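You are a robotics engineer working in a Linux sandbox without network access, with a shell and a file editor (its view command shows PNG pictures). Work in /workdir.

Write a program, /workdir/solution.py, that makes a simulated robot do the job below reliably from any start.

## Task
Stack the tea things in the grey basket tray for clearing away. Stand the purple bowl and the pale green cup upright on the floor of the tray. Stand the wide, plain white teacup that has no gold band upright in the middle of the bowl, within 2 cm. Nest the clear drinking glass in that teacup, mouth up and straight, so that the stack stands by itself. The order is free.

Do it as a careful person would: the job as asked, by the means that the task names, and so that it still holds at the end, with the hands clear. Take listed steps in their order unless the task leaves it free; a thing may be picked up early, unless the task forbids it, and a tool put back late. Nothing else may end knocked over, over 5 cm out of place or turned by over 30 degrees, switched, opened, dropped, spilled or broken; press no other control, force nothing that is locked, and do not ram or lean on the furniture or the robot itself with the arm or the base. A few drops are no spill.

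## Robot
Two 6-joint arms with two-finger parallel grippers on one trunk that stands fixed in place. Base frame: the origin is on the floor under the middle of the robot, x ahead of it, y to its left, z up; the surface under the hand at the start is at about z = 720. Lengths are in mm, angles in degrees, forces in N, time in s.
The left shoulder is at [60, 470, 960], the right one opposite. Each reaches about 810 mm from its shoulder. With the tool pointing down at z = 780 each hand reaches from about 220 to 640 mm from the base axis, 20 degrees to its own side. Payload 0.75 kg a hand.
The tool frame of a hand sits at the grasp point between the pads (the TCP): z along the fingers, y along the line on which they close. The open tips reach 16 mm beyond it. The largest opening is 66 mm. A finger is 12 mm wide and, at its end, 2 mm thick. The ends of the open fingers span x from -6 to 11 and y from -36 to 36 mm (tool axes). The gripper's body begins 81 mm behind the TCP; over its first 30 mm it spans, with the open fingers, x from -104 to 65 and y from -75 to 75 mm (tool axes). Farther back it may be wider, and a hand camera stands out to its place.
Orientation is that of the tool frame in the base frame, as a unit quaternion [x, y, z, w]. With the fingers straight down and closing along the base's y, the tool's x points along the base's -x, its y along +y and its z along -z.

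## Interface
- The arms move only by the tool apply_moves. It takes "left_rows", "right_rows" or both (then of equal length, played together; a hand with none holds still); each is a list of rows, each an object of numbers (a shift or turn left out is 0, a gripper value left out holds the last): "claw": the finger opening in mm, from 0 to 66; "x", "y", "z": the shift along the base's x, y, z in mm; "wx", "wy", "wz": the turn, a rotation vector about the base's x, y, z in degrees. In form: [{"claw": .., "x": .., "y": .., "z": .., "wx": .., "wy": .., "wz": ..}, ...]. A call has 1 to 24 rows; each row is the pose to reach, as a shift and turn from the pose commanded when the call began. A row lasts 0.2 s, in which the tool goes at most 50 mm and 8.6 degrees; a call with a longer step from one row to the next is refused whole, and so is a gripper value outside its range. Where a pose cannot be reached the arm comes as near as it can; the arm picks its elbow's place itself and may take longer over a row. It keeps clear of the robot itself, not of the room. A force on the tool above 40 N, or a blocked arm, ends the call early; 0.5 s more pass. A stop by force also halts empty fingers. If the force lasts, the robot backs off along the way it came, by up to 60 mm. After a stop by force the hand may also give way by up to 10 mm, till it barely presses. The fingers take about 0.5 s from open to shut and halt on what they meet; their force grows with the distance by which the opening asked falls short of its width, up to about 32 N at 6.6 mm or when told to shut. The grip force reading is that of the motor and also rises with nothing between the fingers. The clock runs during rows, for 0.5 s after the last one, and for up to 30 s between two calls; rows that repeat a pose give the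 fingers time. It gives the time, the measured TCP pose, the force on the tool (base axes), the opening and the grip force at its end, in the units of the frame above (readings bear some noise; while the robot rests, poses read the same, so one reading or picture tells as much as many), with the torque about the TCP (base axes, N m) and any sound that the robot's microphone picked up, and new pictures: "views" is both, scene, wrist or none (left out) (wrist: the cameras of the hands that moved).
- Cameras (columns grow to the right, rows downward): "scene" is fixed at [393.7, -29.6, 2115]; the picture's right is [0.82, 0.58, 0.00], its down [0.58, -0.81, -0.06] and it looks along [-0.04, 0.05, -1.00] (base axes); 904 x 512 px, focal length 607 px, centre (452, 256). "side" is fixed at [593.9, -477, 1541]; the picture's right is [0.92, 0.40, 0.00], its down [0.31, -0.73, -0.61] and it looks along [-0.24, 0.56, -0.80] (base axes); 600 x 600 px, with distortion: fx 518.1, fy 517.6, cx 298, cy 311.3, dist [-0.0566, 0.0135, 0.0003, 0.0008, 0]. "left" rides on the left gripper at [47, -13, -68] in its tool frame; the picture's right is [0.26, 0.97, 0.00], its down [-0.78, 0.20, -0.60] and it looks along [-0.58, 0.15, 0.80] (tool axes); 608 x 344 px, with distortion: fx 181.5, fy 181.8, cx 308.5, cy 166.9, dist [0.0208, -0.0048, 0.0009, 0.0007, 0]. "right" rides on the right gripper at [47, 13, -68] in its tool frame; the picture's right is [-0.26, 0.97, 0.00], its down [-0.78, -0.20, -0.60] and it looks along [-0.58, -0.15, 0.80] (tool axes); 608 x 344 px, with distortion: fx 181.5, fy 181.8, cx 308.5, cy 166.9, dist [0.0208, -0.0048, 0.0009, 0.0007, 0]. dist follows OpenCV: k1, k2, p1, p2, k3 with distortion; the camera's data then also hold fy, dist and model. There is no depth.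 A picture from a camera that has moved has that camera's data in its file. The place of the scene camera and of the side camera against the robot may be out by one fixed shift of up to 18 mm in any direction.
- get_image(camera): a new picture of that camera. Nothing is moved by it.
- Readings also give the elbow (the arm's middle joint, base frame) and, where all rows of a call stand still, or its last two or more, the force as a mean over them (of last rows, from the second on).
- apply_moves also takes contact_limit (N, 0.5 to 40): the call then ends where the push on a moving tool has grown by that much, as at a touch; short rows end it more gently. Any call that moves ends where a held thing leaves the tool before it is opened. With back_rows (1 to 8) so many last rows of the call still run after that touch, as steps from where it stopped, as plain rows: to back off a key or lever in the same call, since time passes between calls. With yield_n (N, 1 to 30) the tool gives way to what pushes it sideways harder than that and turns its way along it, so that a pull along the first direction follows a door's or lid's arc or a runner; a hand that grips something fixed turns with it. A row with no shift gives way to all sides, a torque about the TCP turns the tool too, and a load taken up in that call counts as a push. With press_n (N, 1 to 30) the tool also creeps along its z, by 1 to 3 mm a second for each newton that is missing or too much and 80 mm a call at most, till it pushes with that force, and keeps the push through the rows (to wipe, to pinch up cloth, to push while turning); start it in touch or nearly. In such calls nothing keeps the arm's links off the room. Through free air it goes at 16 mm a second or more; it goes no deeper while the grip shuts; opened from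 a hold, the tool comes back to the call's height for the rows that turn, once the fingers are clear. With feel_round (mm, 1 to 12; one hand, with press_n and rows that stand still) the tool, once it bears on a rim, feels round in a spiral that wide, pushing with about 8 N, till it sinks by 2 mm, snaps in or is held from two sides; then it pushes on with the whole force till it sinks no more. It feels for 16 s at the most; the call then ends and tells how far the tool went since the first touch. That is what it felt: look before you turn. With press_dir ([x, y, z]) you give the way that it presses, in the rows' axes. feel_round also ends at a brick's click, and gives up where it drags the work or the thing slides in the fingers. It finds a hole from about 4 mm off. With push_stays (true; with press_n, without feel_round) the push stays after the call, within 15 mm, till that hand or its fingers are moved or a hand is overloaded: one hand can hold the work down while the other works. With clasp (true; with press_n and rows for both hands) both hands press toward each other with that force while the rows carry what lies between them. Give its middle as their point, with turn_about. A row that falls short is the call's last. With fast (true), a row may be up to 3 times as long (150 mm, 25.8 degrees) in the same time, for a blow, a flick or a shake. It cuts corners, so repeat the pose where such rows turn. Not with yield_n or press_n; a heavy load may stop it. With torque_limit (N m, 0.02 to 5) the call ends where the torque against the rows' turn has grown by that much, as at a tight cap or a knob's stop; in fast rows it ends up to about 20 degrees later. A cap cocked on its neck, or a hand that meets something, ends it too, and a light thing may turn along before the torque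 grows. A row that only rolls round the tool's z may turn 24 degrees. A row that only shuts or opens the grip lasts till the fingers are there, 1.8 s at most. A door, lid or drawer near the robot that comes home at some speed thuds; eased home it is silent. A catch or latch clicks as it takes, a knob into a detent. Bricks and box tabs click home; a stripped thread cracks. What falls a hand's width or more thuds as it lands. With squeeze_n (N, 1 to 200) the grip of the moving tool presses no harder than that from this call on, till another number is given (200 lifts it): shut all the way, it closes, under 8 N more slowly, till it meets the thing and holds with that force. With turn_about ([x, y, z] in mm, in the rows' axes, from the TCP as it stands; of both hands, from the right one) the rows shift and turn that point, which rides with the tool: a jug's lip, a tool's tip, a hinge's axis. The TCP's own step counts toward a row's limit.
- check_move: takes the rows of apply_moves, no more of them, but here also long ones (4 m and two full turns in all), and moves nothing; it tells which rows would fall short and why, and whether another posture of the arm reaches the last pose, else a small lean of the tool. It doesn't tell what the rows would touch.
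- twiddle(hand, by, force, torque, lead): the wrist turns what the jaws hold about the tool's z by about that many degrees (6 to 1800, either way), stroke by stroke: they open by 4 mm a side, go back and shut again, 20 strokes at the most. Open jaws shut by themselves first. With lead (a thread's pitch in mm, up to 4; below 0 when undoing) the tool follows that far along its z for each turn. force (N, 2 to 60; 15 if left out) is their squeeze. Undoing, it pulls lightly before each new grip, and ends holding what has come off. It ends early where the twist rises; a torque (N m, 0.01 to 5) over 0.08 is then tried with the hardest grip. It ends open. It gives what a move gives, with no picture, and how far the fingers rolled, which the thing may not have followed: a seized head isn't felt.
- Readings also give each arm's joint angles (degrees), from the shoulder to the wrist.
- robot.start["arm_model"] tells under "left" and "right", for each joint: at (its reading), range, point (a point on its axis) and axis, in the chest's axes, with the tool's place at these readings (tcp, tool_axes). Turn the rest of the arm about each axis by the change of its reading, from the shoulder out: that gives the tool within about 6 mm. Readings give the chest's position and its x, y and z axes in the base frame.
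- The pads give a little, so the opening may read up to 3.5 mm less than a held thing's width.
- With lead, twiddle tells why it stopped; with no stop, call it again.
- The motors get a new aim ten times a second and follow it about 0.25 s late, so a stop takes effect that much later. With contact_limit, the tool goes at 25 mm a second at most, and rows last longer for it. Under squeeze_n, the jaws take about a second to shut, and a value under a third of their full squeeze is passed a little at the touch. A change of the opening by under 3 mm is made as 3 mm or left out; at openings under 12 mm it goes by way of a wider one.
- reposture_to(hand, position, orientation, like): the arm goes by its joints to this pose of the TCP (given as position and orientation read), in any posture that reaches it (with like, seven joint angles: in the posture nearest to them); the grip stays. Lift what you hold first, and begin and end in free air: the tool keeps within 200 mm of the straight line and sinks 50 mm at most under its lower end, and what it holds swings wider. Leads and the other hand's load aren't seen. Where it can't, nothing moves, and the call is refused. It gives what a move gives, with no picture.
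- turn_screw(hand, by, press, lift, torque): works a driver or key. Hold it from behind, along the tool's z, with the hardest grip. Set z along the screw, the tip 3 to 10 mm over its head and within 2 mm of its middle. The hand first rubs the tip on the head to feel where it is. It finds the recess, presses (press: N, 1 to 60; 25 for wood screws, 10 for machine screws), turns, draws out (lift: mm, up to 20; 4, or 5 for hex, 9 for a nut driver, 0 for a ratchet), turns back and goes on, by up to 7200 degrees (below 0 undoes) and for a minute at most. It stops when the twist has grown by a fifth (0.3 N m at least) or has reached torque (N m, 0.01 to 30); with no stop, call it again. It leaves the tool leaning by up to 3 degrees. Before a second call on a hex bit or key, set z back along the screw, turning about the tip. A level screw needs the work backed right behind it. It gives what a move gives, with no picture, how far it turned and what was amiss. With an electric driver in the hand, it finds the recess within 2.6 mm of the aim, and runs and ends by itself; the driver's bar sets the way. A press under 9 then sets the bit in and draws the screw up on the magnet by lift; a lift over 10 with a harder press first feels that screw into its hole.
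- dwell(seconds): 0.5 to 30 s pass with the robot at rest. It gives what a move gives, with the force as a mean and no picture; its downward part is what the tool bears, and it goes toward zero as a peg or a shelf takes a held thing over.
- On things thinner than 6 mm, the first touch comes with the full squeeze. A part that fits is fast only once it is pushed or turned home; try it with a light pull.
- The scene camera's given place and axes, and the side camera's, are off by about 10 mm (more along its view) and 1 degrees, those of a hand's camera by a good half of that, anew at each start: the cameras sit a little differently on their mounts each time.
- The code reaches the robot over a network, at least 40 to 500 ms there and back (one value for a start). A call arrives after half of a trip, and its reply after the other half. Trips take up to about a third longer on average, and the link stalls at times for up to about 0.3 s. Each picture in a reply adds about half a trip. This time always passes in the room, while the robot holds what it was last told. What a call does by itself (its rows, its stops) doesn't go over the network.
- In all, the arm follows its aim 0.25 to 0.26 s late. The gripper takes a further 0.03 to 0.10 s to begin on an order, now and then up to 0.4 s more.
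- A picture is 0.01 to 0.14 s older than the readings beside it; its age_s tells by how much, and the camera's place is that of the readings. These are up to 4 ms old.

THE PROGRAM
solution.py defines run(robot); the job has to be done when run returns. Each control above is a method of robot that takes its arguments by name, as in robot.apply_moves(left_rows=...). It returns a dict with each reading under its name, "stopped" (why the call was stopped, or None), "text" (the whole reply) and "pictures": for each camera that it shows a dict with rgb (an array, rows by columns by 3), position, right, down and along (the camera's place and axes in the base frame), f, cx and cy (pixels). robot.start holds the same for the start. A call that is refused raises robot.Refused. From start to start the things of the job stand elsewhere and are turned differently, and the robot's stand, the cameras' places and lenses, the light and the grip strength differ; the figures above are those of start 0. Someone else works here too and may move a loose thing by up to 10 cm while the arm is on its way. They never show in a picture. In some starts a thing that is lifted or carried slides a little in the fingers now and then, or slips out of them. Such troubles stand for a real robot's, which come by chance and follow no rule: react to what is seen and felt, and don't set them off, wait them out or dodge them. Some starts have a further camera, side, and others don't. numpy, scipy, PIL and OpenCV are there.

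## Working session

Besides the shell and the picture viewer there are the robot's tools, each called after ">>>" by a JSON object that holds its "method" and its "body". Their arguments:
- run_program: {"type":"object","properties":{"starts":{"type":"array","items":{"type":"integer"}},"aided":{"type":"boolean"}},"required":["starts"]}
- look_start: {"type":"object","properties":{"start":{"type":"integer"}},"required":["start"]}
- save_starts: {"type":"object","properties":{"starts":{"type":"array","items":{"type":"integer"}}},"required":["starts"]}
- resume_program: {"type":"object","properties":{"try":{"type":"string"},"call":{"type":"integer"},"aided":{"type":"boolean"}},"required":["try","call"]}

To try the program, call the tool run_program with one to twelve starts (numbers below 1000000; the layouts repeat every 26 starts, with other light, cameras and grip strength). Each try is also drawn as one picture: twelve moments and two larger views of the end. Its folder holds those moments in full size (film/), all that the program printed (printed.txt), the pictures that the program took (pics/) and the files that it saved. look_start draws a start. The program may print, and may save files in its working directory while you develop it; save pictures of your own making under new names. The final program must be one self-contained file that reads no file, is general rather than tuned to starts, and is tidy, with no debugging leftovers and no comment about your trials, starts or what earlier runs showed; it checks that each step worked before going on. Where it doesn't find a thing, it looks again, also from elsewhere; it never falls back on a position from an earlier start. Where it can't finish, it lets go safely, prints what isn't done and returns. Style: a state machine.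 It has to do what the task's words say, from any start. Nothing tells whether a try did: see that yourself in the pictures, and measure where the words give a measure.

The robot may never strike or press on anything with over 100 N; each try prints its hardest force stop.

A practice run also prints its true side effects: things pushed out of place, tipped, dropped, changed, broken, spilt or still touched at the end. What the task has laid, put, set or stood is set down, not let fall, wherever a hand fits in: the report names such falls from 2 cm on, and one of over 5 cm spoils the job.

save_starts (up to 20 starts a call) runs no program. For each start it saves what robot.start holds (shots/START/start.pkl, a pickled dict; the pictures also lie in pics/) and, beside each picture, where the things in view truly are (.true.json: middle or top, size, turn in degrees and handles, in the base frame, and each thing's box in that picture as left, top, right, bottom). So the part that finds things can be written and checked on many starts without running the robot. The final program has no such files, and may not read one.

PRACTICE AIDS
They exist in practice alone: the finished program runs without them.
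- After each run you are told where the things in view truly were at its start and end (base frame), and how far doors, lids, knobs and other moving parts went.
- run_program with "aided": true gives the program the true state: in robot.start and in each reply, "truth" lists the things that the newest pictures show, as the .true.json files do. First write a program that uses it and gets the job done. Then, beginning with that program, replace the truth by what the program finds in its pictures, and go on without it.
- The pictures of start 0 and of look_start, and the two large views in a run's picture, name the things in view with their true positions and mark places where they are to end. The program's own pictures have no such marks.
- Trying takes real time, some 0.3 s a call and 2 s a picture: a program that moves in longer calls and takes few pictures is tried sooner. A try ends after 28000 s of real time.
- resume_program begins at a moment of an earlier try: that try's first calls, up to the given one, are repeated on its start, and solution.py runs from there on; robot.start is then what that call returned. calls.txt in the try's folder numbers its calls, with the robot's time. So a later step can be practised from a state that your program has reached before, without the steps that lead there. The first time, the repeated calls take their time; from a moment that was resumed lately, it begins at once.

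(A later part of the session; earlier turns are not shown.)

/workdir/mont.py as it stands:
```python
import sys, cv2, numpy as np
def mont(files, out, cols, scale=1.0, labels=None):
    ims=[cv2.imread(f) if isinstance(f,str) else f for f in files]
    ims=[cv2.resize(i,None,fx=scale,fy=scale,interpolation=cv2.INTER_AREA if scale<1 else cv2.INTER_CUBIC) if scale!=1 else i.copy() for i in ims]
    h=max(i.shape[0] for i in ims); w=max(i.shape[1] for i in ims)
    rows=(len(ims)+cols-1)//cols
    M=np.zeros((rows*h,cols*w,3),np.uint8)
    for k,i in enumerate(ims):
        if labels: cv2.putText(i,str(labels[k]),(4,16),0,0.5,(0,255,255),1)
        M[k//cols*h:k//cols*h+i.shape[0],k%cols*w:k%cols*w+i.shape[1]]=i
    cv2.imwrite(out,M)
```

>>> {"method": "run_program", "body": {"starts": [13,14,15,16,17,18,19,20,21,22,23,24], "aided": false}}

```text
start 13: the program ran to its end; ended at 333 s after 152 calls; force stops 0; side effects: none; picture: runs/023_start13/film.png
truly, at the start (base frame, mm): purple plastic bowl middle [294.0, 326.0, 760.0], turned 50.0 degrees; grey basket tray top [440.0, 0.0, 723.0], turned -90.0 degrees; gold-banded cup middle [435.0, -254.0, 755.0], turned -90.0 degrees; teacup middle [520.0, 228.0, 751.0], turned -90.0 degrees; purple tub top [294.0, 326.0, 724.0], turned 50.0 degrees; drinking glass middle [320.0, -240.0, 774.0], turned -90.0 degrees; teacup top [520.0, 240.0, 727.0], turned -90.0 degrees; grey basket tray middle [440.0, 0.0, 754.0], turned -90.0 degrees; paper napkin middle [627.0, 403.0, 725.0], its own corners [[582.0, 457.0, 724.0], [599.0, 340.0, 725.0], [672.0, 350.0, 725.0], [656.0, 467.0, 725.0]], 100% lying open; paper napkin middle [636.0, 399.0, 724.0], its own corners [[600.0, 458.0, 724.0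], [599.0, 340.0, 724.0], [673.0, 340.0, 724.0], [674.0, 458.0, 724.0]], 100% lying open; paper napkin middle [630.0, 407.0, 724.0], its own corners [[587.0, 461.0, 724.0], [599.0, 344.0, 724.0], [673.0, 352.0, 724.0], [661.0, 469.0, 724.0]], 100% lying open; small paper scrap middle [654.0, -23.0, 721.0], its own corners [[649.0, -12.0, 721.0], [649.0, -34.0, 721.0], [659.0, -34.0, 721.0], [659.0, -12.0, 720.0]], 100% lying open
truly, at the end (base frame, mm): purple plastic bowl middle [376.0, -2.0, 763.0], turned -115.0 degrees; grey basket tray top [440.0, 0.0, 723.0], turned -90.0 degrees; gold-banded cup middle [524.0, -51.0, 758.0], turned 39.0 degrees; teacup middle [375.0, -10.0, 758.0], turned -117.0 degrees; purple tub top [376.0, -2.0, 727.0], turned -115.0 degrees; drinking glass middle [380.0, 1.0, 793.0], turned 15.0 degrees; teacup top [381.0, 1.0, 734.0], turned -117.0 degrees; left zip lip middle [231.0, -595.0, 723.0], turned -86.0 degrees; clear zip bag middle [298.0, -650.0, 727.0]; pink tea box lid middle [520.0, -405.0, 765.0], turned 25.0 degrees; middle zip lip middle [235.0, -655.0, 723.0], turned -86.0 degrees; pink tea box middle [520.0, -405.0, 743.0], turned 25.0 degrees; pink sugar box lid middle [565.0, -500.0, 765.0], turned 28.0 degrees; right zip lip middle [239.0, -714.0, 723.0], turned -86.0 degrees; bag clip arm middle [482.0, -614.0, 725.0], turned to 0.0 degrees (shut 0.0, open 70.0); yellow bag clip middle [483.0, -619.0, 725.0], turned 62.0 degrees
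truly, parts that move: bag clip catch turns from 0 (shut) to 35 (open) degrees: -0 at the start, -0 to -0 on the way, -0 at the end; bag clip arm turns from 0 (shut) to 70 (open) degrees: 0 at the start, 0 to 0 on the way, 0 at the end

start 14: the program ran to its end; ended at 348 s after 152 calls; force stops 0; side effects: none; picture: runs/023_start14/film.png
truly, at the start (base frame, mm): purple plastic bowl middle [306.0, 253.0, 760.0], turned 148.0 degrees; grey basket tray top [421.0, -46.0, 723.0], turned -85.0 degrees; gold-banded cup middle [435.0, -304.0, 755.0], turned -90.0 degrees; teacup middle [520.0, 178.0, 751.0], turned -90.0 degrees; purple tub top [306.0, 253.0, 724.0], turned 148.0 degrees; drinking glass middle [320.0, -290.0, 774.0], turned -90.0 degrees; teacup top [520.0, 190.0, 727.0], turned -90.0 degrees; grey basket tray middle [421.0, -46.0, 754.0], turned -85.0 degrees; pink tea box lid middle [520.0, -455.0, 765.0], turned 25.0 degrees
truly, at the end (base frame, mm): purple plastic bowl middle [363.0, -33.0, 763.0], turned 165.0 degrees; grey basket tray top [421.0, -46.0, 723.0], turned -85.0 degrees; gold-banded cup middle [511.0, -90.0, 758.0], turned 43.0 degrees; teacup middle [364.0, -42.0, 758.0], turned -130.0 degrees; purple tub top [363.0, -33.0, 727.0], turned 165.0 degrees; drinking glass middle [373.0, -32.0, 793.0], turned 9.0 degrees; teacup top [372.0, -33.0, 734.0], turned -130.0 degrees; pink tea box lid middle [520.0, -455.0, 765.0], turned 25.0 degrees; left zip lip middle [231.0, -645.0, 723.0], turned -86.0 degrees; pink tea box middle [520.0, -455.0, 743.0], turned 25.0 degrees; clear zip bag middle [298.0, -700.0, 727.0]; pink sugar box lid middle [565.0, -550.0, 765.0], turned 28.0 degrees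; middle zip lip middle [235.0, -705.0, 723.0], turned -86.0 degrees; bag clip catch middle [505.0, -622.0, 725.0], turned to -0.0 degrees (shut 0.0, open 35.0); pink sugar box middle [565.0, -550.0, 743.0], turned 28.0 degrees; bag clip arm middle [482.0, -663.0, 725.0], turned to 0.0 degrees (shut 0.0, open 70.0)
truly, parts that move: bag clip catch turns from 0 (shut) to 35 (open) degrees: -0 at the start, -0 to -0 on the way, -0 at the end; bag clip arm turns from 0 (shut) to 70 (open) degrees: 0 at the start, 0 to 0 on the way, 0 at the end

start 15: the program ran to its end; ended at 333 s after 169 calls; force stops 0; side effects: none; picture: runs/023_start15/film.png
truly, at the start (base frame, mm): purple plastic bowl middle [296.0, 297.0, 760.0], turned -151.0 degrees; grey basket tray top [440.0, 0.0, 723.0], turned -90.0 degrees; gold-banded cup middle [435.0, -254.0, 755.0], turned -90.0 degrees; teacup middle [520.0, 228.0, 751.0], turned -90.0 degrees; purple tub top [296.0, 297.0, 724.0], turned -151.0 degrees; drinking glass middle [320.0, -240.0, 774.0], turned -90.0 degrees; teacup top [520.0, 240.0, 727.0], turned -90.0 degrees; grey basket tray middle [440.0, 0.0, 754.0], turned -90.0 degrees; paper napkin middle [627.0, 403.0, 725.0], its own corners [[582.0, 457.0, 724.0], [599.0, 340.0, 725.0], [672.0, 350.0, 725.0], [656.0, 467.0, 725.0]], 100% lying open; small paper scrap middle [654.0, -23.0, 721.0], its own corners [[649.0, -12.0, 721.0], [649.0, -34.0, 721.0], [659.0, -34.0, 721.0], [659.0, -12.0, 720.0]], 100% lying open; paper napkin middle [636.0, 399.0, 724.0], its own corners [[600.0, 458.0, 724.0], [599.0, 340.0, 724.0], [673.0, 340.0, 724.0], [674.0, 458.0, 724.0]], 100% lying open; paper napkin middle [630.0, 407.0, 724.0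], its own corners [[587.0, 461.0, 724.0], [599.0, 344.0, 724.0], [673.0, 352.0, 724.0], [661.0, 469.0, 724.0]], 100% lying open; pink tea box lid middle [520.0, -405.0, 765.0], turned 25.0 degrees
truly, at the end (base frame, mm): purple plastic bowl middle [376.0, 3.0, 763.0], turned 59.0 degrees; grey basket tray top [440.0, 0.0, 723.0], turned -90.0 degrees; gold-banded cup middle [521.0, -48.0, 758.0], turned 46.0 degrees; teacup middle [374.0, -4.0, 758.0], turned -123.0 degrees; purple tub top [376.0, 3.0, 727.0], turned 59.0 degrees; drinking glass middle [381.0, 6.0, 793.0], turned 14.0 degrees; teacup top [381.0, 6.0, 734.0], turned -123.0 degrees; left zip lip middle [231.0, -595.0, 723.0], turned -86.0 degrees; pink tea box lid middle [520.0, -405.0, 765.0], turned 25.0 degrees; clear zip bag middle [298.0, -650.0, 727.0]; middle zip lip middle [235.0, -655.0, 723.0], turned -86.0 degrees; pink tea box middle [520.0, -405.0, 743.0], turned 25.0 degrees; pink sugar box lid middle [565.0, -500.0, 765.0], turned 28.0 degrees; bag clip catch middle [505.0, -572.0, 725.0], turned to -0.0 degrees (shut 0.0, open 35.0); bag clip arm middle [482.0, -614.0, 725.0], turned to 0.0 degrees (shut 0.0, open 70.0); right zip lip middle [239.0, -714.0, 723.0], turned -86.0 degrees
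truly, parts that move: bag clip catch turns from 0 (shut) to 35 (open) degrees: -0 at the start, -0 to -0 on the way, -0 at the end; bag clip arm turns from 0 (shut) to 70 (open) degrees: 0 at the start, 0 to 0 on the way, 0 at the end
approach: the white teacup is not where it was

start 16: the program ran to its end; ended at 302 s after 165 calls; force stops 0; side effects: none; picture: runs/023_start16/film.png
truly, at the start (base frame, mm): purple plastic bowl middle [291.0, 324.0, 760.0], turned -78.0 degrees; grey basket tray top [379.0, -23.0, 723.0], turned 98.0 degrees; gold-banded cup middle [435.0, -254.0, 755.0], turned -90.0 degrees; teacup middle [520.0, 228.0, 751.0], turned -90.0 degrees; purple tub top [291.0, 324.0, 724.0], turned -78.0 degrees; drinking glass middle [320.0, -240.0, 774.0], turned -90.0 degrees; teacup top [520.0, 240.0, 727.0], turned -90.0 degrees; grey basket tray middle [379.0, -23.0, 754.0], turned 98.0 degrees
truly, at the end (base frame, mm): purple plastic bowl middle [319.0, -17.0, 763.0], turned -47.0 degrees; grey basket tray top [379.0, -23.0, 723.0], turned 98.0 degrees; gold-banded cup middle [476.0, -72.0, 758.0], turned -2.0 degrees; teacup middle [317.0, -27.0, 758.0], turned -132.0 degrees; purple tub top [319.0, -17.0, 727.0], turned -47.0 degrees; drinking glass middle [325.0, -18.0, 793.0], turned -44.0 degrees; teacup top [325.0, -19.0, 734.0], turned -132.0 degrees; left zip lip middle [231.0, -595.0, 723.0], turned -86.0 degrees; clear zip bag middle [298.0, -650.0, 727.0]; middle zip lip middle [235.0, -655.0, 723.0], turned -86.0 degrees; pink tea box lid middle [520.0, -405.0, 765.0], turned 25.0 degrees; pink tea box middle [520.0, -405.0, 743.0], turned 25.0 degrees; right zip lip middle [239.0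, -714.0, 723.0], turned -86.0 degrees; pink sugar box lid middle [565.0, -500.0, 765.0], turned 28.0 degrees; bag clip catch middle [505.0, -572.0, 725.0], turned to -0.0 degrees (shut 0.0, open 35.0); bag clip arm middle [482.0, -614.0, 725.0], turned to 0.0 degrees (shut 0.0, open 70.0)
truly, parts that move: bag clip catch turns from 0 (shut) to 35 (open) degrees: -0 at the start, -0 to -0 on the way, -0 at the end; bag clip arm turns from 0 (shut) to 70 (open) degrees: 0 at the start, 0 to 0 on the way, 0 at the end
approach: the pale green cup is not where it was

start 17: the program ran to its end; ended at 364 s after 188 calls; force stops 0; side effects: none; picture: runs/023_start17/film.png
truly, at the start (base frame, mm): purple plastic bowl middle [312.0, 361.0, 760.0], turned 114.0 degrees; grey basket tray top [402.0, 52.0, 723.0], turned 91.0 degrees; gold-banded cup middle [435.0, -204.0, 755.0], turned -90.0 degrees; teacup middle [520.0, 278.0, 751.0], turned -90.0 degrees; purple tub top [312.0, 361.0, 724.0], turned 114.0 degrees; drinking glass middle [320.0, -190.0, 774.0], turned -90.0 degrees; teacup top [520.0, 290.0, 727.0], turned -90.0 degrees; grey basket tray middle [402.0, 52.0, 754.0], turned 91.0 degrees
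truly, at the end (base frame, mm): purple plastic bowl middle [340.0, 31.0, 763.0], turned 90.0 degrees; grey basket tray top [402.0, 52.0, 723.0], turned 91.0 degrees; gold-banded cup middle [498.0, -6.0, 758.0], turned -1.0 degrees; teacup middle [344.0, 18.0, 758.0], turned -118.0 degrees; purple tub top [340.0, 31.0, 727.0], turned 90.0 degrees; drinking glass middle [349.0, 30.0, 793.0], turned -18.0 degrees; teacup top [349.0, 29.0, 734.0], turned -118.0 degrees; left zip lip middle [231.0, -545.0, 723.0], turned -86.0 degrees; clear zip bag middle [298.0, -600.0, 727.0]; middle zip lip middle [235.0, -605.0, 723.0], turned -86.0 degrees; pink tea box lid middle [520.0, -355.0, 765.0], turned 25.0 degrees; right zip lip middle [239.0, -664.0, 723.0], turned -86.0 degrees; bag clip arm middle [482.0, -563.0, 725.0], turned to 0.0 degrees (shut 0.0, open 70.0); yellow bag clip middle [483.0, -569.0, 725.0], turned 62.0 degrees; pink sugar box lid middle [565.0, -450.0, 765.0], turned 28.0 degrees; pink tea box middle [520.0, -355.0, 743.0], turned 25.0 degrees
truly, parts that move: bag clip arm turns from 0 (shut) to 70 (open) degrees: 0 at the start, 0 to 0 on the way, 0 at the end
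approach: the purple bowl is not where it was
carry: the right arm was stopped: stopped in row 11 (right hand): the held thing left the tool; the commanded pose is now the measured one

start 18: the program ran to its end; ended at 364 s after 156 calls; force stops 0; side effects: none; picture: runs/023_start18/film.png
truly, at the start (base frame, mm): purple plastic bowl middle [282.0, 353.0, 760.0], turned -127.0 degrees; grey basket tray top [403.0, -18.0, 723.0], turned -85.0 degrees; gold-banded cup middle [435.0, -254.0, 755.0], turned -90.0 degrees; teacup middle [520.0, 228.0, 751.0], turned -90.0 degrees; purple tub top [282.0, 353.0, 724.0], turned -127.0 degrees; drinking glass middle [320.0, -240.0, 774.0], turned -90.0 degrees; teacup top [520.0, 240.0, 727.0], turned -90.0 degrees; grey basket tray middle [403.0, -18.0, 754.0], turned -85.0 degrees; paper napkin middle [627.0, 404.0, 725.0], its own corners [[582.0, 457.0, 724.0], [599.0, 340.0, 725.0], [672.0, 350.0, 725.0], [656.0, 467.0, 725.0]], 100% lying open; paper napkin middle [630.0, 407.0, 724.0], its own corners [[587.0, 462.0, 724.0], [599.0, 344.0, 724.0], [673.0, 352.0, 724.0], [660.0, 469.0, 724.0]], 100% lying open; paper napkin middle [636.0, 399.0, 724.0], its own corners [[599.0, 458.0, 724.0], [599.0, 340.0, 724.0], [673.0, 340.0, 724.0], [673.0, 458.0, 724.0]], 100% lying open
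truly, at the end (base frame, mm): purple plastic bowl middle [344.0, -8.0, 763.0], turned -82.0 degrees; grey basket tray top [403.0, -18.0, 723.0], turned -85.0 degrees; gold-banded cup middle [494.0, -63.0, 758.0], turned 46.0 degrees; teacup middle [346.0, -15.0, 758.0], turned -117.0 degrees; purple tub top [344.0, -8.0, 727.0], turned -82.0 degrees; drinking glass middle [351.0, -4.0, 793.0], turned -14.0 degrees; teacup top [351.0, -4.0, 734.0], turned -117.0 degrees; left zip lip middle [231.0, -595.0, 723.0], turned -86.0 degrees; pink tea box lid middle [520.0, -405.0, 765.0], turned 25.0 degrees; clear zip bag middle [298.0, -650.0, 727.0]; middle zip lip middle [235.0, -655.0, 723.0], turned -86.0 degrees; pink tea box middle [520.0, -405.0, 743.0], turned 25.0 degrees; pink sugar box lid middle [565.0, -500.0, 765.0], turned 28.0 degrees; bag clip catch middle [505.0, -572.0, 725.0], turned to -0.0 degrees (shut 0.0, open 35.0); bag clip arm middle [482.0, -613.0, 725.0], turned to 0.0 degrees (shut 0.0, open 70.0); right zip lip middle [239.0, -714.0, 723.0], turned -86.0 degrees
truly, parts that move: bag clip catch turns from 0 (shut) to 35 (open) degrees: -0 at the start, -0 to -0 on the way, -0 at the end; bag clip arm turns from 0 (shut) to 70 (open) degrees: 0 at the start, 0 to 0 on the way, 0 at the end

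start 19: the program ran to its end; ended at 336 s after 153 calls; force stops 0; side effects: none; picture: runs/023_start19/film.png
truly, at the start (base frame, mm): purple plastic bowl middle [302.0, 379.0, 760.0], turned 95.0 degrees; grey basket tray top [440.0, 0.0, 723.0], turned -90.0 degrees; gold-banded cup middle [435.0, -254.0, 755.0], turned -90.0 degrees; teacup middle [520.0, 228.0, 751.0], turned -90.0 degrees; purple tub top [302.0, 379.0, 724.0], turned 95.0 degrees; drinking glass middle [320.0, -240.0, 774.0], turned -90.0 degrees; teacup top [520.0, 240.0, 727.0], turned -90.0 degrees; grey basket tray middle [440.0, 0.0, 754.0], turned -90.0 degrees; small paper scrap middle [654.0, -23.0, 721.0], its own corners [[649.0, -12.0, 721.0], [649.0, -34.0, 721.0], [659.0, -34.0, 721.0], [659.0, -12.0, 720.0]], 100% lying open; pink tea box lid middle [520.0, -405.0, 765.0], turned 25.0 degrees; pink tea box middle [520.0, -405.0, 743.0], turned 25.0 degrees
truly, at the end (base frame, mm): purple plastic bowl middle [377.0, -3.0, 763.0], turned -85.0 degrees; grey basket tray top [440.0, 0.0, 723.0], turned -90.0 degrees; gold-banded cup middle [526.0, -60.0, 758.0], turned 13.0 degrees; teacup middle [380.0, -10.0, 758.0], turned -118.0 degrees; purple tub top [377.0, -3.0, 727.0], turned -85.0 degrees; drinking glass middle [386.0, 1.0, 793.0], turned 3.0 degrees; teacup top [386.0, 0.0, 734.0], turned -118.0 degrees; left zip lip middle [231.0, -595.0, 723.0], turned -86.0 degrees; clear zip bag middle [298.0, -650.0, 727.0]; pink tea box lid middle [520.0, -405.0, 765.0], turned 25.0 degrees; middle zip lip middle [235.0, -655.0, 723.0], turned -86.0 degrees; pink tea box middle [520.0, -405.0, 743.0], turned 25.0 degrees; pink sugar box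 lid middle [565.0, -500.0, 765.0], turned 28.0 degrees; right zip lip middle [239.0, -714.0, 723.0], turned -86.0 degrees; bag clip arm middle [482.0, -613.0, 725.0], turned to 0.0 degrees (shut 0.0, open 70.0); yellow bag clip middle [483.0, -619.0, 725.0], turned 62.0 degrees
truly, parts that move: bag clip arm turns from 0 (shut) to 70 (open) degrees: 0 at the start, 0 to 0 on the way, 0 at the end; bag clip catch turns from 0 (shut) to 35 (open) degrees: -0 at the start, -0 to -0 on the way, -0 at the end

start 20: the program ran to its end; ended at 320 s after 156 calls; force stops 0; side effects: none; picture: runs/023_start20/film.png
truly, at the start (base frame, mm): purple plastic bowl middle [290.0, 263.0, 760.0], turned -8.0 degrees; grey basket tray top [440.0, 0.0, 723.0], turned -90.0 degrees; gold-banded cup middle [435.0, -254.0, 755.0], turned -90.0 degrees; teacup middle [520.0, 228.0, 751.0], turned -90.0 degrees; purple tub top [290.0, 263.0, 724.0], turned -8.0 degrees; drinking glass middle [320.0, -240.0, 774.0], turned -90.0 degrees; teacup top [520.0, 240.0, 727.0], turned -90.0 degrees; grey basket tray middle [440.0, 0.0, 754.0], turned -90.0 degrees; small paper scrap middle [654.0, -23.0, 721.0], its own corners [[649.0, -12.0, 721.0], [649.0, -34.0, 721.0], [659.0, -34.0, 721.0], [659.0, -12.0, 720.0]], 100% lying open; pink tea box lid middle [520.0, -405.0, 765.0], turned 25.0 degrees
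truly, at the end (base frame, mm): purple plastic bowl middle [377.0, -6.0, 763.0], turned -130.0 degrees; grey basket tray top [440.0, 0.0, 723.0], turned -90.0 degrees; gold-banded cup middle [525.0, -56.0, 758.0], turned 31.0 degrees; teacup middle [378.0, -13.0, 758.0], turned -115.0 degrees; purple tub top [377.0, -6.0, 727.0], turned -130.0 degrees; drinking glass middle [383.0, -2.0, 793.0], turned 3.0 degrees; teacup top [383.0, -2.0, 734.0], turned -115.0 degrees; left zip lip middle [231.0, -595.0, 723.0], turned -86.0 degrees; clear zip bag middle [298.0, -650.0, 727.0]; middle zip lip middle [235.0, -655.0, 723.0], turned -86.0 degrees; pink tea box lid middle [520.0, -405.0, 765.0], turned 25.0 degrees; pink tea box middle [520.0, -405.0, 743.0], turned 25.0 degrees; right zip lip middle [239.0, -714.0, 723.0], turned -86.0 degrees; pink sugar box lid middle [565.0, -500.0, 765.0], turned 28.0 degrees; bag clip catch middle [505.0, -572.0, 725.0], turned to -0.0 degrees (shut 0.0, open 35.0); bag clip arm middle [482.0, -613.0, 725.0], turned to 0.0 degrees (shut 0.0, open 70.0)
truly, parts that move: bag clip catch turns from 0 (shut) to 35 (open) degrees: -0 at the start, -0 to -0 on the way, -0 at the end; bag clip arm turns from 0 (shut) to 70 (open) degrees: 0 at the start, 0 to 0 on the way, 0 at the end

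start 21: the program ran to its end; ended at 338 s after 164 calls; force stops 0; side effects: none; picture: runs/023_start21/film.png
truly, at the start (base frame, mm): purple plastic bowl middle [349.0, 276.0, 760.0], turned 6.0 degrees; grey basket tray top [440.0, 0.0, 723.0], turned -90.0 degrees; gold-banded cup middle [435.0, -254.0, 755.0], turned -90.0 degrees; teacup middle [520.0, 228.0, 751.0], turned -90.0 degrees; purple tub top [349.0, 276.0, 724.0], turned 6.0 degrees; drinking glass middle [320.0, -240.0, 774.0], turned -90.0 degrees; teacup top [520.0, 240.0, 727.0], turned -90.0 degrees; grey basket tray middle [440.0, 0.0, 754.0], turned -90.0 degrees; small paper scrap middle [654.0, -23.0, 721.0], its own corners [[649.0, -12.0, 721.0], [649.0, -34.0, 721.0], [659.0, -34.0, 721.0], [659.0, -12.0, 720.0]], 100% lying open
truly, at the end (base frame, mm): purple plastic bowl middle [376.0, 2.0, 763.0], turned -115.0 degrees; grey basket tray top [440.0, 0.0, 723.0], turned -90.0 degrees; gold-banded cup middle [519.0, -53.0, 758.0], turned 47.0 degrees; teacup middle [377.0, -7.0, 758.0], turned -116.0 degrees; purple tub top [376.0, 2.0, 727.0], turned -115.0 degrees; drinking glass middle [383.0, 4.0, 793.0], turned 16.0 degrees; teacup top [382.0, 4.0, 734.0], turned -116.0 degrees; left zip lip middle [231.0, -595.0, 723.0], turned -86.0 degrees; pink tea box lid middle [520.0, -405.0, 765.0], turned 25.0 degrees; clear zip bag middle [298.0, -650.0, 727.0]; middle zip lip middle [235.0, -655.0, 723.0], turned -86.0 degrees; pink tea box middle [520.0, -405.0, 743.0], turned 25.0 degrees; pink sugar box lid middle [565.0, -500.0, 765.0], turned 28.0 degrees; bag clip catch middle [505.0, -572.0, 725.0], turned to -0.0 degrees (shut 0.0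, open 35.0); bag clip arm middle [482.0, -614.0, 725.0], turned to 0.0 degrees (shut 0.0, open 70.0); right zip lip middle [239.0, -714.0, 723.0], turned -86.0 degrees
truly, parts that move: bag clip catch turns from 0 (shut) to 35 (open) degrees: -0 at the start, -0 to -0 on the way, -0 at the end; bag clip arm turns from 0 (shut) to 70 (open) degrees: 0 at the start, 0 to 0 on the way, 0 at the end

start 22: the program ran to its end; ended at 339 s after 169 calls; force stops 0; side effects: none; picture: runs/023_start22/film.png
truly, at the start (base frame, mm): purple plastic bowl middle [361.0, 234.0, 760.0], turned -96.0 degrees; grey basket tray top [449.0, -35.0, 723.0], turned 96.0 degrees; gold-banded cup middle [435.0, -254.0, 755.0], turned -90.0 degrees; teacup middle [520.0, 228.0, 751.0], turned -90.0 degrees; purple tub top [361.0, 234.0, 724.0], turned -96.0 degrees; drinking glass middle [320.0, -240.0, 774.0], turned -90.0 degrees; teacup top [520.0, 240.0, 727.0], turned -90.0 degrees; grey basket tray middle [449.0, -35.0, 754.0], turned 96.0 degrees; small paper scrap middle [654.0, -23.0, 721.0], its own corners [[649.0, -12.0, 721.0], [649.0, -34.0, 721.0], [659.0, -34.0, 721.0], [659.0, -12.0, 720.0]], 100% lying open; pink tea box lid middle [520.0, -405.0, 765.0], turned 25.0 degrees
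truly, at the end (base frame, mm): purple plastic bowl middle [382.0, -21.0, 763.0], turned 145.0 degrees; grey basket tray top [449.0, -35.0, 723.0], turned 96.0 degrees; gold-banded cup middle [516.0, -77.0, 758.0], turned 91.0 degrees; teacup middle [379.0, -35.0, 758.0], turned -134.0 degrees; purple tub top [382.0, -21.0, 727.0], turned 145.0 degrees; drinking glass middle [388.0, -26.0, 793.0], turned -31.0 degrees; teacup top [388.0, -27.0, 734.0], turned -134.0 degrees; left zip lip middle [231.0, -595.0, 723.0], turned -86.0 degrees; clear zip bag middle [298.0, -650.0, 727.0]; pink tea box lid middle [520.0, -405.0, 765.0], turned 25.0 degrees; middle zip lip middle [235.0, -655.0, 723.0], turned -86.0 degrees; pink tea box middle [520.0, -405.0, 743.0], turned 25.0 degrees; pink sugar box lid middle [565.0, -500.0, 765.0], turned 28.0 degrees; bag clip arm middle [482.0, -613.0, 725.0], turned to 0.0 degrees (shut 0.0, open 70.0); right zip lip middle [239.0, -714.0, 723.0], turned -86.0 degrees; yellow bag clip middle [483.0, -619.0, 725.0], turned 62.0 degrees
truly, parts that move: bag clip arm turns from 0 (shut) to 70 (open) degrees: 0 at the start, 0 to 0 on the way, 0 at the end; bag clip catch turns from 0 (shut) to 35 (open) degrees: -0 at the start, -0 to -0 on the way, -0 at the end
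approach: the purple bowl is not where it was

start 23: the program ran to its end; ended at 279 s after 152 calls; force stops 0; side effects: none; picture: runs/023_start23/film.png
truly, at the start (base frame, mm): purple plastic bowl middle [324.0, 368.0, 760.0], turned -151.0 degrees; grey basket tray top [467.0, -37.0, 723.0], turned -91.0 degrees; gold-banded cup middle [435.0, -254.0, 755.0], turned -90.0 degrees; teacup middle [520.0, 228.0, 751.0], turned -90.0 degrees; purple tub top [324.0, 368.0, 724.0], turned -151.0 degrees; drinking glass middle [320.0, -240.0, 774.0], turned -90.0 degrees; teacup top [520.0, 240.0, 727.0], turned -90.0 degrees; grey basket tray middle [467.0, -37.0, 754.0], turned -91.0 degrees; pink tea box lid middle [520.0, -405.0, 765.0], turned 25.0 degrees
truly, at the end (base frame, mm): purple plastic bowl middle [403.0, -13.0, 763.0], turned 60.0 degrees; grey basket tray top [467.0, -37.0, 723.0], turned -91.0 degrees; gold-banded cup middle [534.0, -85.0, 758.0], turned 62.0 degrees; teacup middle [401.0, -21.0, 758.0], turned -135.0 degrees; purple tub top [403.0, -13.0, 727.0], turned 60.0 degrees; drinking glass middle [410.0, -12.0, 793.0], turned 14.0 degrees; teacup top [410.0, -12.0, 734.0], turned -135.0 degrees; left zip lip middle [231.0, -595.0, 723.0], turned -86.0 degrees; pink tea box lid middle [520.0, -405.0, 765.0], turned 25.0 degrees; clear zip bag middle [298.0, -650.0, 727.0]; middle zip lip middle [235.0, -655.0, 723.0], turned -86.0 degrees; pink tea box middle [520.0, -405.0, 743.0], turned 25.0 degrees; pink sugar box lid middle [565.0, -500.0, 765.0], turned 28.0 degrees; bag clip catch middle [505.0, -572.0, 725.0], turned to -0.0 degrees (shut 0.0, open 35.0); bag clip arm middle [482.0, -613.0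, 725.0], turned to 0.0 degrees (shut 0.0, open 70.0); right zip lip middle [239.0, -714.0, 723.0], turned -86.0 degrees
truly, parts that move: bag clip catch turns from 0 (shut) to 35 (open) degrees: -0 at the start, -0 to -0 on the way, -0 at the end; bag clip arm turns from 0 (shut) to 70 (open) degrees: 0 at the start, 0 to 0 on the way, 0 at the end

start 24: the program ran to its end; ended at 367 s after 165 calls; force stops 0; side effects: none; picture: runs/023_start24/film.png
truly, at the start (base frame, mm): purple plastic bowl middle [320.0, 282.0, 760.0], turned -33.0 degrees; grey basket tray top [440.0, -50.0, 723.0], turned -90.0 degrees; gold-banded cup middle [435.0, -304.0, 755.0], turned -90.0 degrees; teacup middle [520.0, 178.0, 751.0], turned -90.0 degrees; purple tub top [320.0, 282.0, 724.0], turned -33.0 degrees; drinking glass middle [320.0, -290.0, 774.0], turned -90.0 degrees; teacup top [520.0, 190.0, 727.0], turned -90.0 degrees; grey basket tray middle [440.0, -50.0, 754.0], turned -90.0 degrees; paper napkin middle [627.0, 354.0, 725.0], its own corners [[582.0, 407.0, 724.0], [599.0, 290.0, 725.0], [672.0, 300.0, 725.0], [656.0, 417.0, 725.0]], 100% lying open; paper napkin middle [630.0, 357.0, 724.0], its own corners [[587.0, 412.0, 724.0], [599.0, 294.0, 724.0], [673.0, 302.0, 724.0], [660.0, 419.0, 724.0]], 100% lying open; paper napkin middle [636.0, 349.0, 724.0], its own corners [[599.0, 408.0, 724.0], [599.0, 290.0, 724.0], [673.0, 290.0, 724.0], [673.0, 408.0, 724.0]], 100% lying open
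truly, at the end (base frame, mm): purple plastic bowl middle [376.0, -27.0, 763.0], turned 42.0 degrees; grey basket tray top [440.0, -50.0, 723.0], turned -90.0 degrees; gold-banded cup middle [513.0, -101.0, 758.0], turned 29.0 degrees; teacup middle [372.0, -39.0, 758.0], turned -133.0 degrees; purple tub top [376.0, -27.0, 727.0], turned 42.0 degrees; drinking glass middle [381.0, -29.0, 793.0], turned 10.0 degrees; teacup top [380.0, -30.0, 734.0], turned -133.0 degrees; pink tea box lid middle [520.0, -455.0, 765.0], turned 25.0 degrees; left zip lip middle [231.0, -645.0, 723.0], turned -86.0 degrees; pink tea box middle [520.0, -455.0, 743.0], turned 25.0 degrees; clear zip bag middle [298.0, -700.0, 727.0]; middle zip lip middle [235.0, -705.0, 723.0], turned -86.0 degrees; pink sugar box lid middle [565.0, -550.0, 765.0], turned 28.0 degrees; bag clip catch middle [505.0, -622.0, 725.0], turned to -0.0 degrees (shut 0.0, open 35.0); pink sugar box middle [565.0, -550.0, 743.0], turned 28.0 degrees; bag clip arm middle [482.0, -663.0, 725.0], turned to 0.0 degrees (shut 0.0, open 70.0)
truly, parts that move: bag clip catch turns from 0 (shut) to 35 (open) degrees: -0 at the start, -0 to -0 on the way, -0 at the end; bag clip arm turns from 0 (shut) to 70 (open) degrees: 0 at the start, 0 to 0 on the way, 0 at the end
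approach: the purple bowl is not where it was
```

```bash
cd /workdir && ls runs/023_start17 runs/023_start17/film; cat runs/023_start17/printed.txt; ls runs/023_start17/pics | tail -8; grep -n "left the" runs/023_start17/calls.txt | cut -c1-250; python3 - <<'EOF'
import glob,json,cv2,numpy as np
from mont import mont
ims=[];lab=[]
for s in range(13,25):
    d='runs/023_start%d'%s
    f=sorted(glob.glob(d+'/pics/*side.png') or glob.glob(d+'/pics/*scene.png'))[-1]; c=json.load(open(f[:-4]+'.json'))
    p=np.array([430,-20,760.])-c['position']; z=p@c['along']; u=c['cx']+c['f']*(p@c['right'])/z; v=c['cy']+c['f']*(p@c['down'])/z
    im=cv2.getRectSubPix(cv2.imread(f),(240,200),(u,v)); im=((im/255.)**.75*255).astype(np.uint8)
    ims.append(cv2.resize(im,None,fx=1.8,fy=1.8,interpolation=cv2.INTER_CUBIC)); lab.append('%d %s'%(s,f.split('/')[-1]))
mont(ims,'v/end023.png',4,1,lab)
EOF
```

```text
runs/023_start17:
calls.txt
film
film.png
pics
printed.txt
solution.py

runs/023_start17/film:
00_0s.png
01_22s.png
02_50s.png
03_74s.png
04_97s.png
05_127s.png
06_146s.png
07_184s.png
08_218s.png
09_265s.png
10_324s.png
11_364s.png
approach: the purple bowl is not where it was
carry: the right arm was stopped: stopped in row 11 (right hand): the held thing left the tool; the commanded pose is now the measured one
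211_right.json
211_right.png
216_right.json
216_right.png
221_scene.json
221_scene.png
222_side.json
222_side.png
```

View /workdir/v/end023.png

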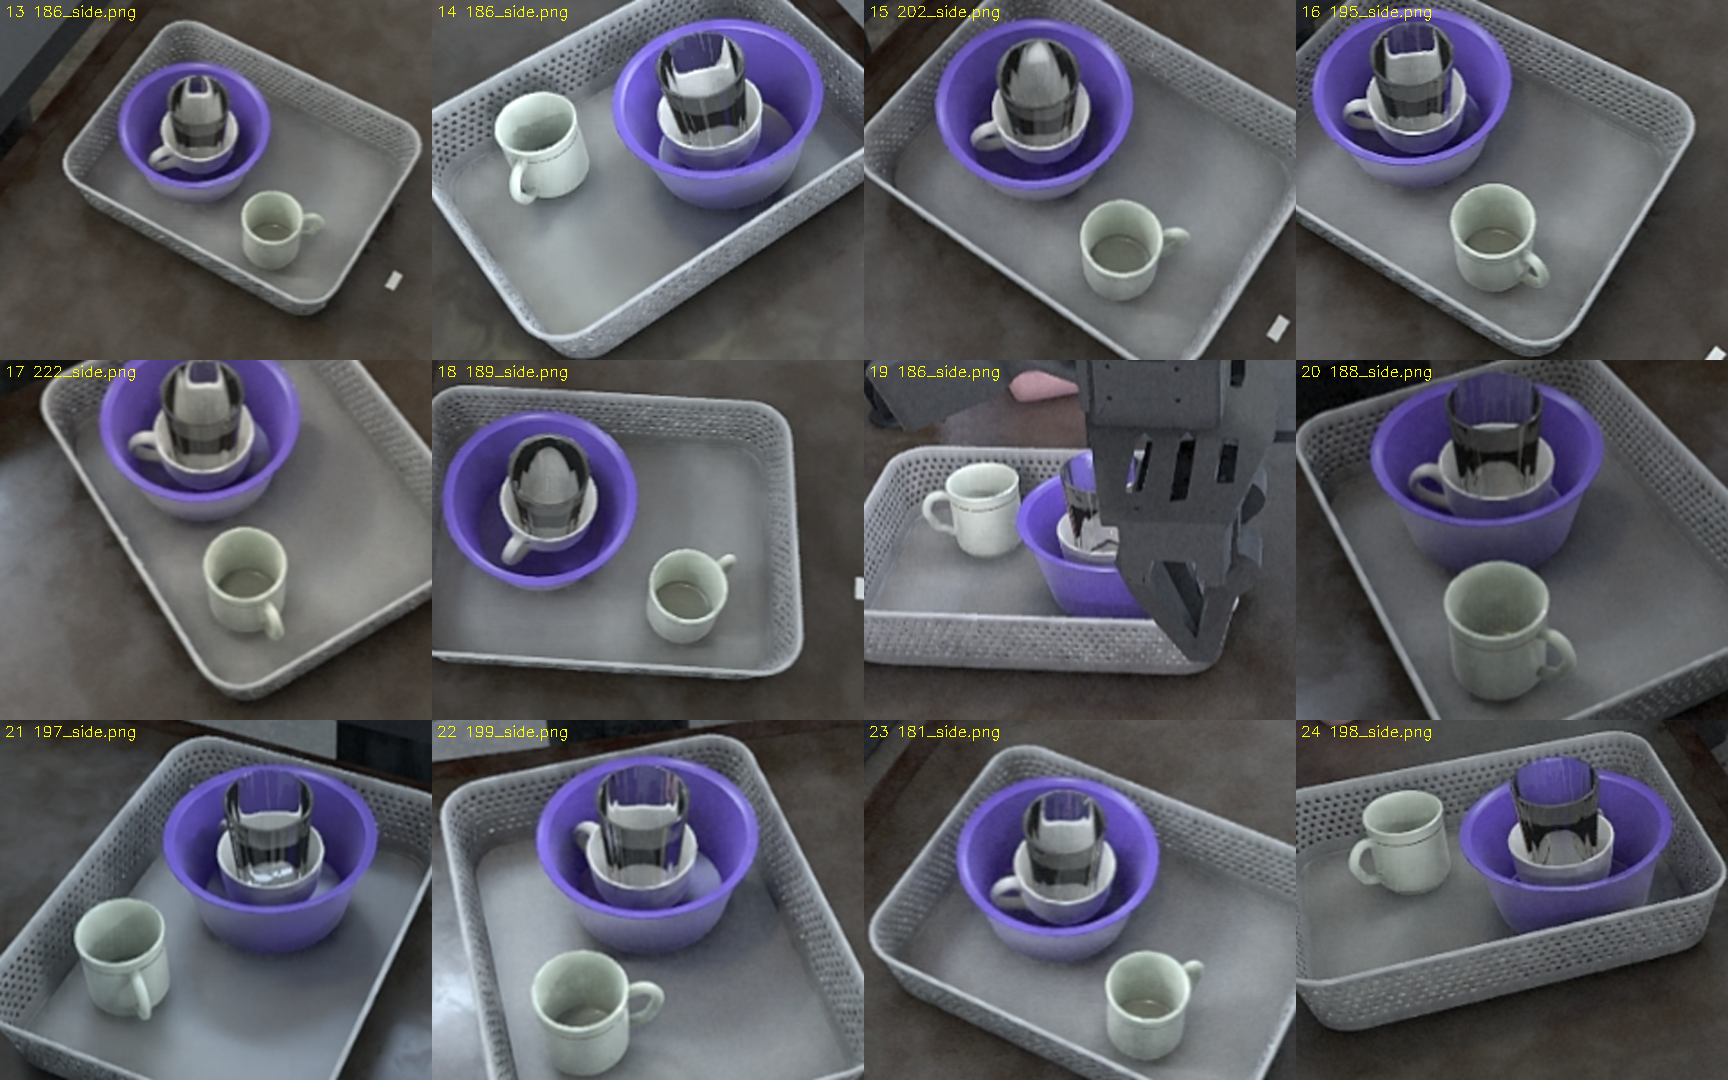

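View /workdir/runs/023_start17/film.png

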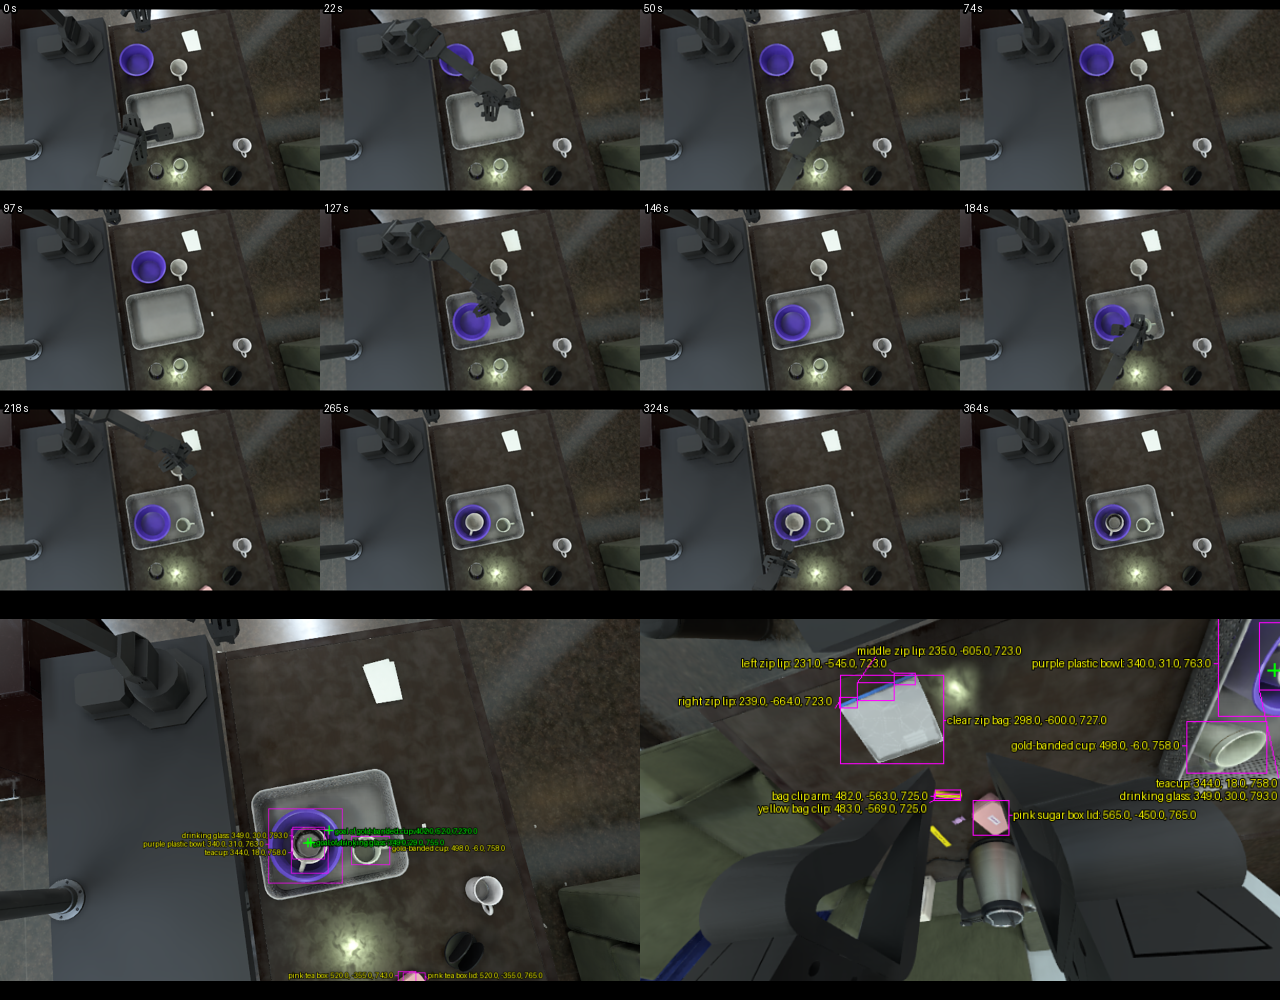

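```bash
cd /workdir && sed -n '143,165p' runs/023_start17/calls.txt | cut -c1-160; ls runs/023_start17/pics/*.png | tail -26 | xargs -n1 basename | tr '\n' ' '; python3 - <<'EOF'
import glob,cv2,numpy as np
from mont import mont
fs=sorted(glob.glob('runs/023_start17/pics/*right.png'))[-17:-8]
mont([((cv2.imread(f)/255.)**.7*255).astype(np.uint8) for f in fs],'v/a.png',3,0.8,[f.split('/')[-1] for f in fs])
EOF
```

```text
143 280.6 s apply_moves
144 280.7 s get_image
145 284.4 s apply_moves
146 285.5 s dwell
147 288.3 s apply_moves
148 292.6 s apply_moves
149 292.7 s get_image
150 296.3 s apply_moves
151 299.7 s apply_moves
152 299.9 s get_image
153 303.4 s apply_moves
154 306.9 s apply_moves
155 307.0 s get_image
156 307.2 s get_image
157 315.3 s apply_moves
158 315.4 s get_image
159 317.1 s apply_moves
160 317.3 s get_image
161 319.1 s apply_moves
162 319.2 s get_image
163 322.1 s apply_moves
164 322.2 s get_image
165 323.9 s apply_moves
152_left.png 156_left.png 161_scene.png 162_side.png 164_right.png 166_right.png 168_right.png 170_right.png 174_right.png 179_right.png 183_right.png 186_scene.png 187_side.png 189_right.png 191_right.png 193_right.png 195_right.png 199_right.png 201_right.png 203_right.png 205_right.png 207_right.png 211_right.png 216_right.png 221_scene.png 222_side.png 
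```

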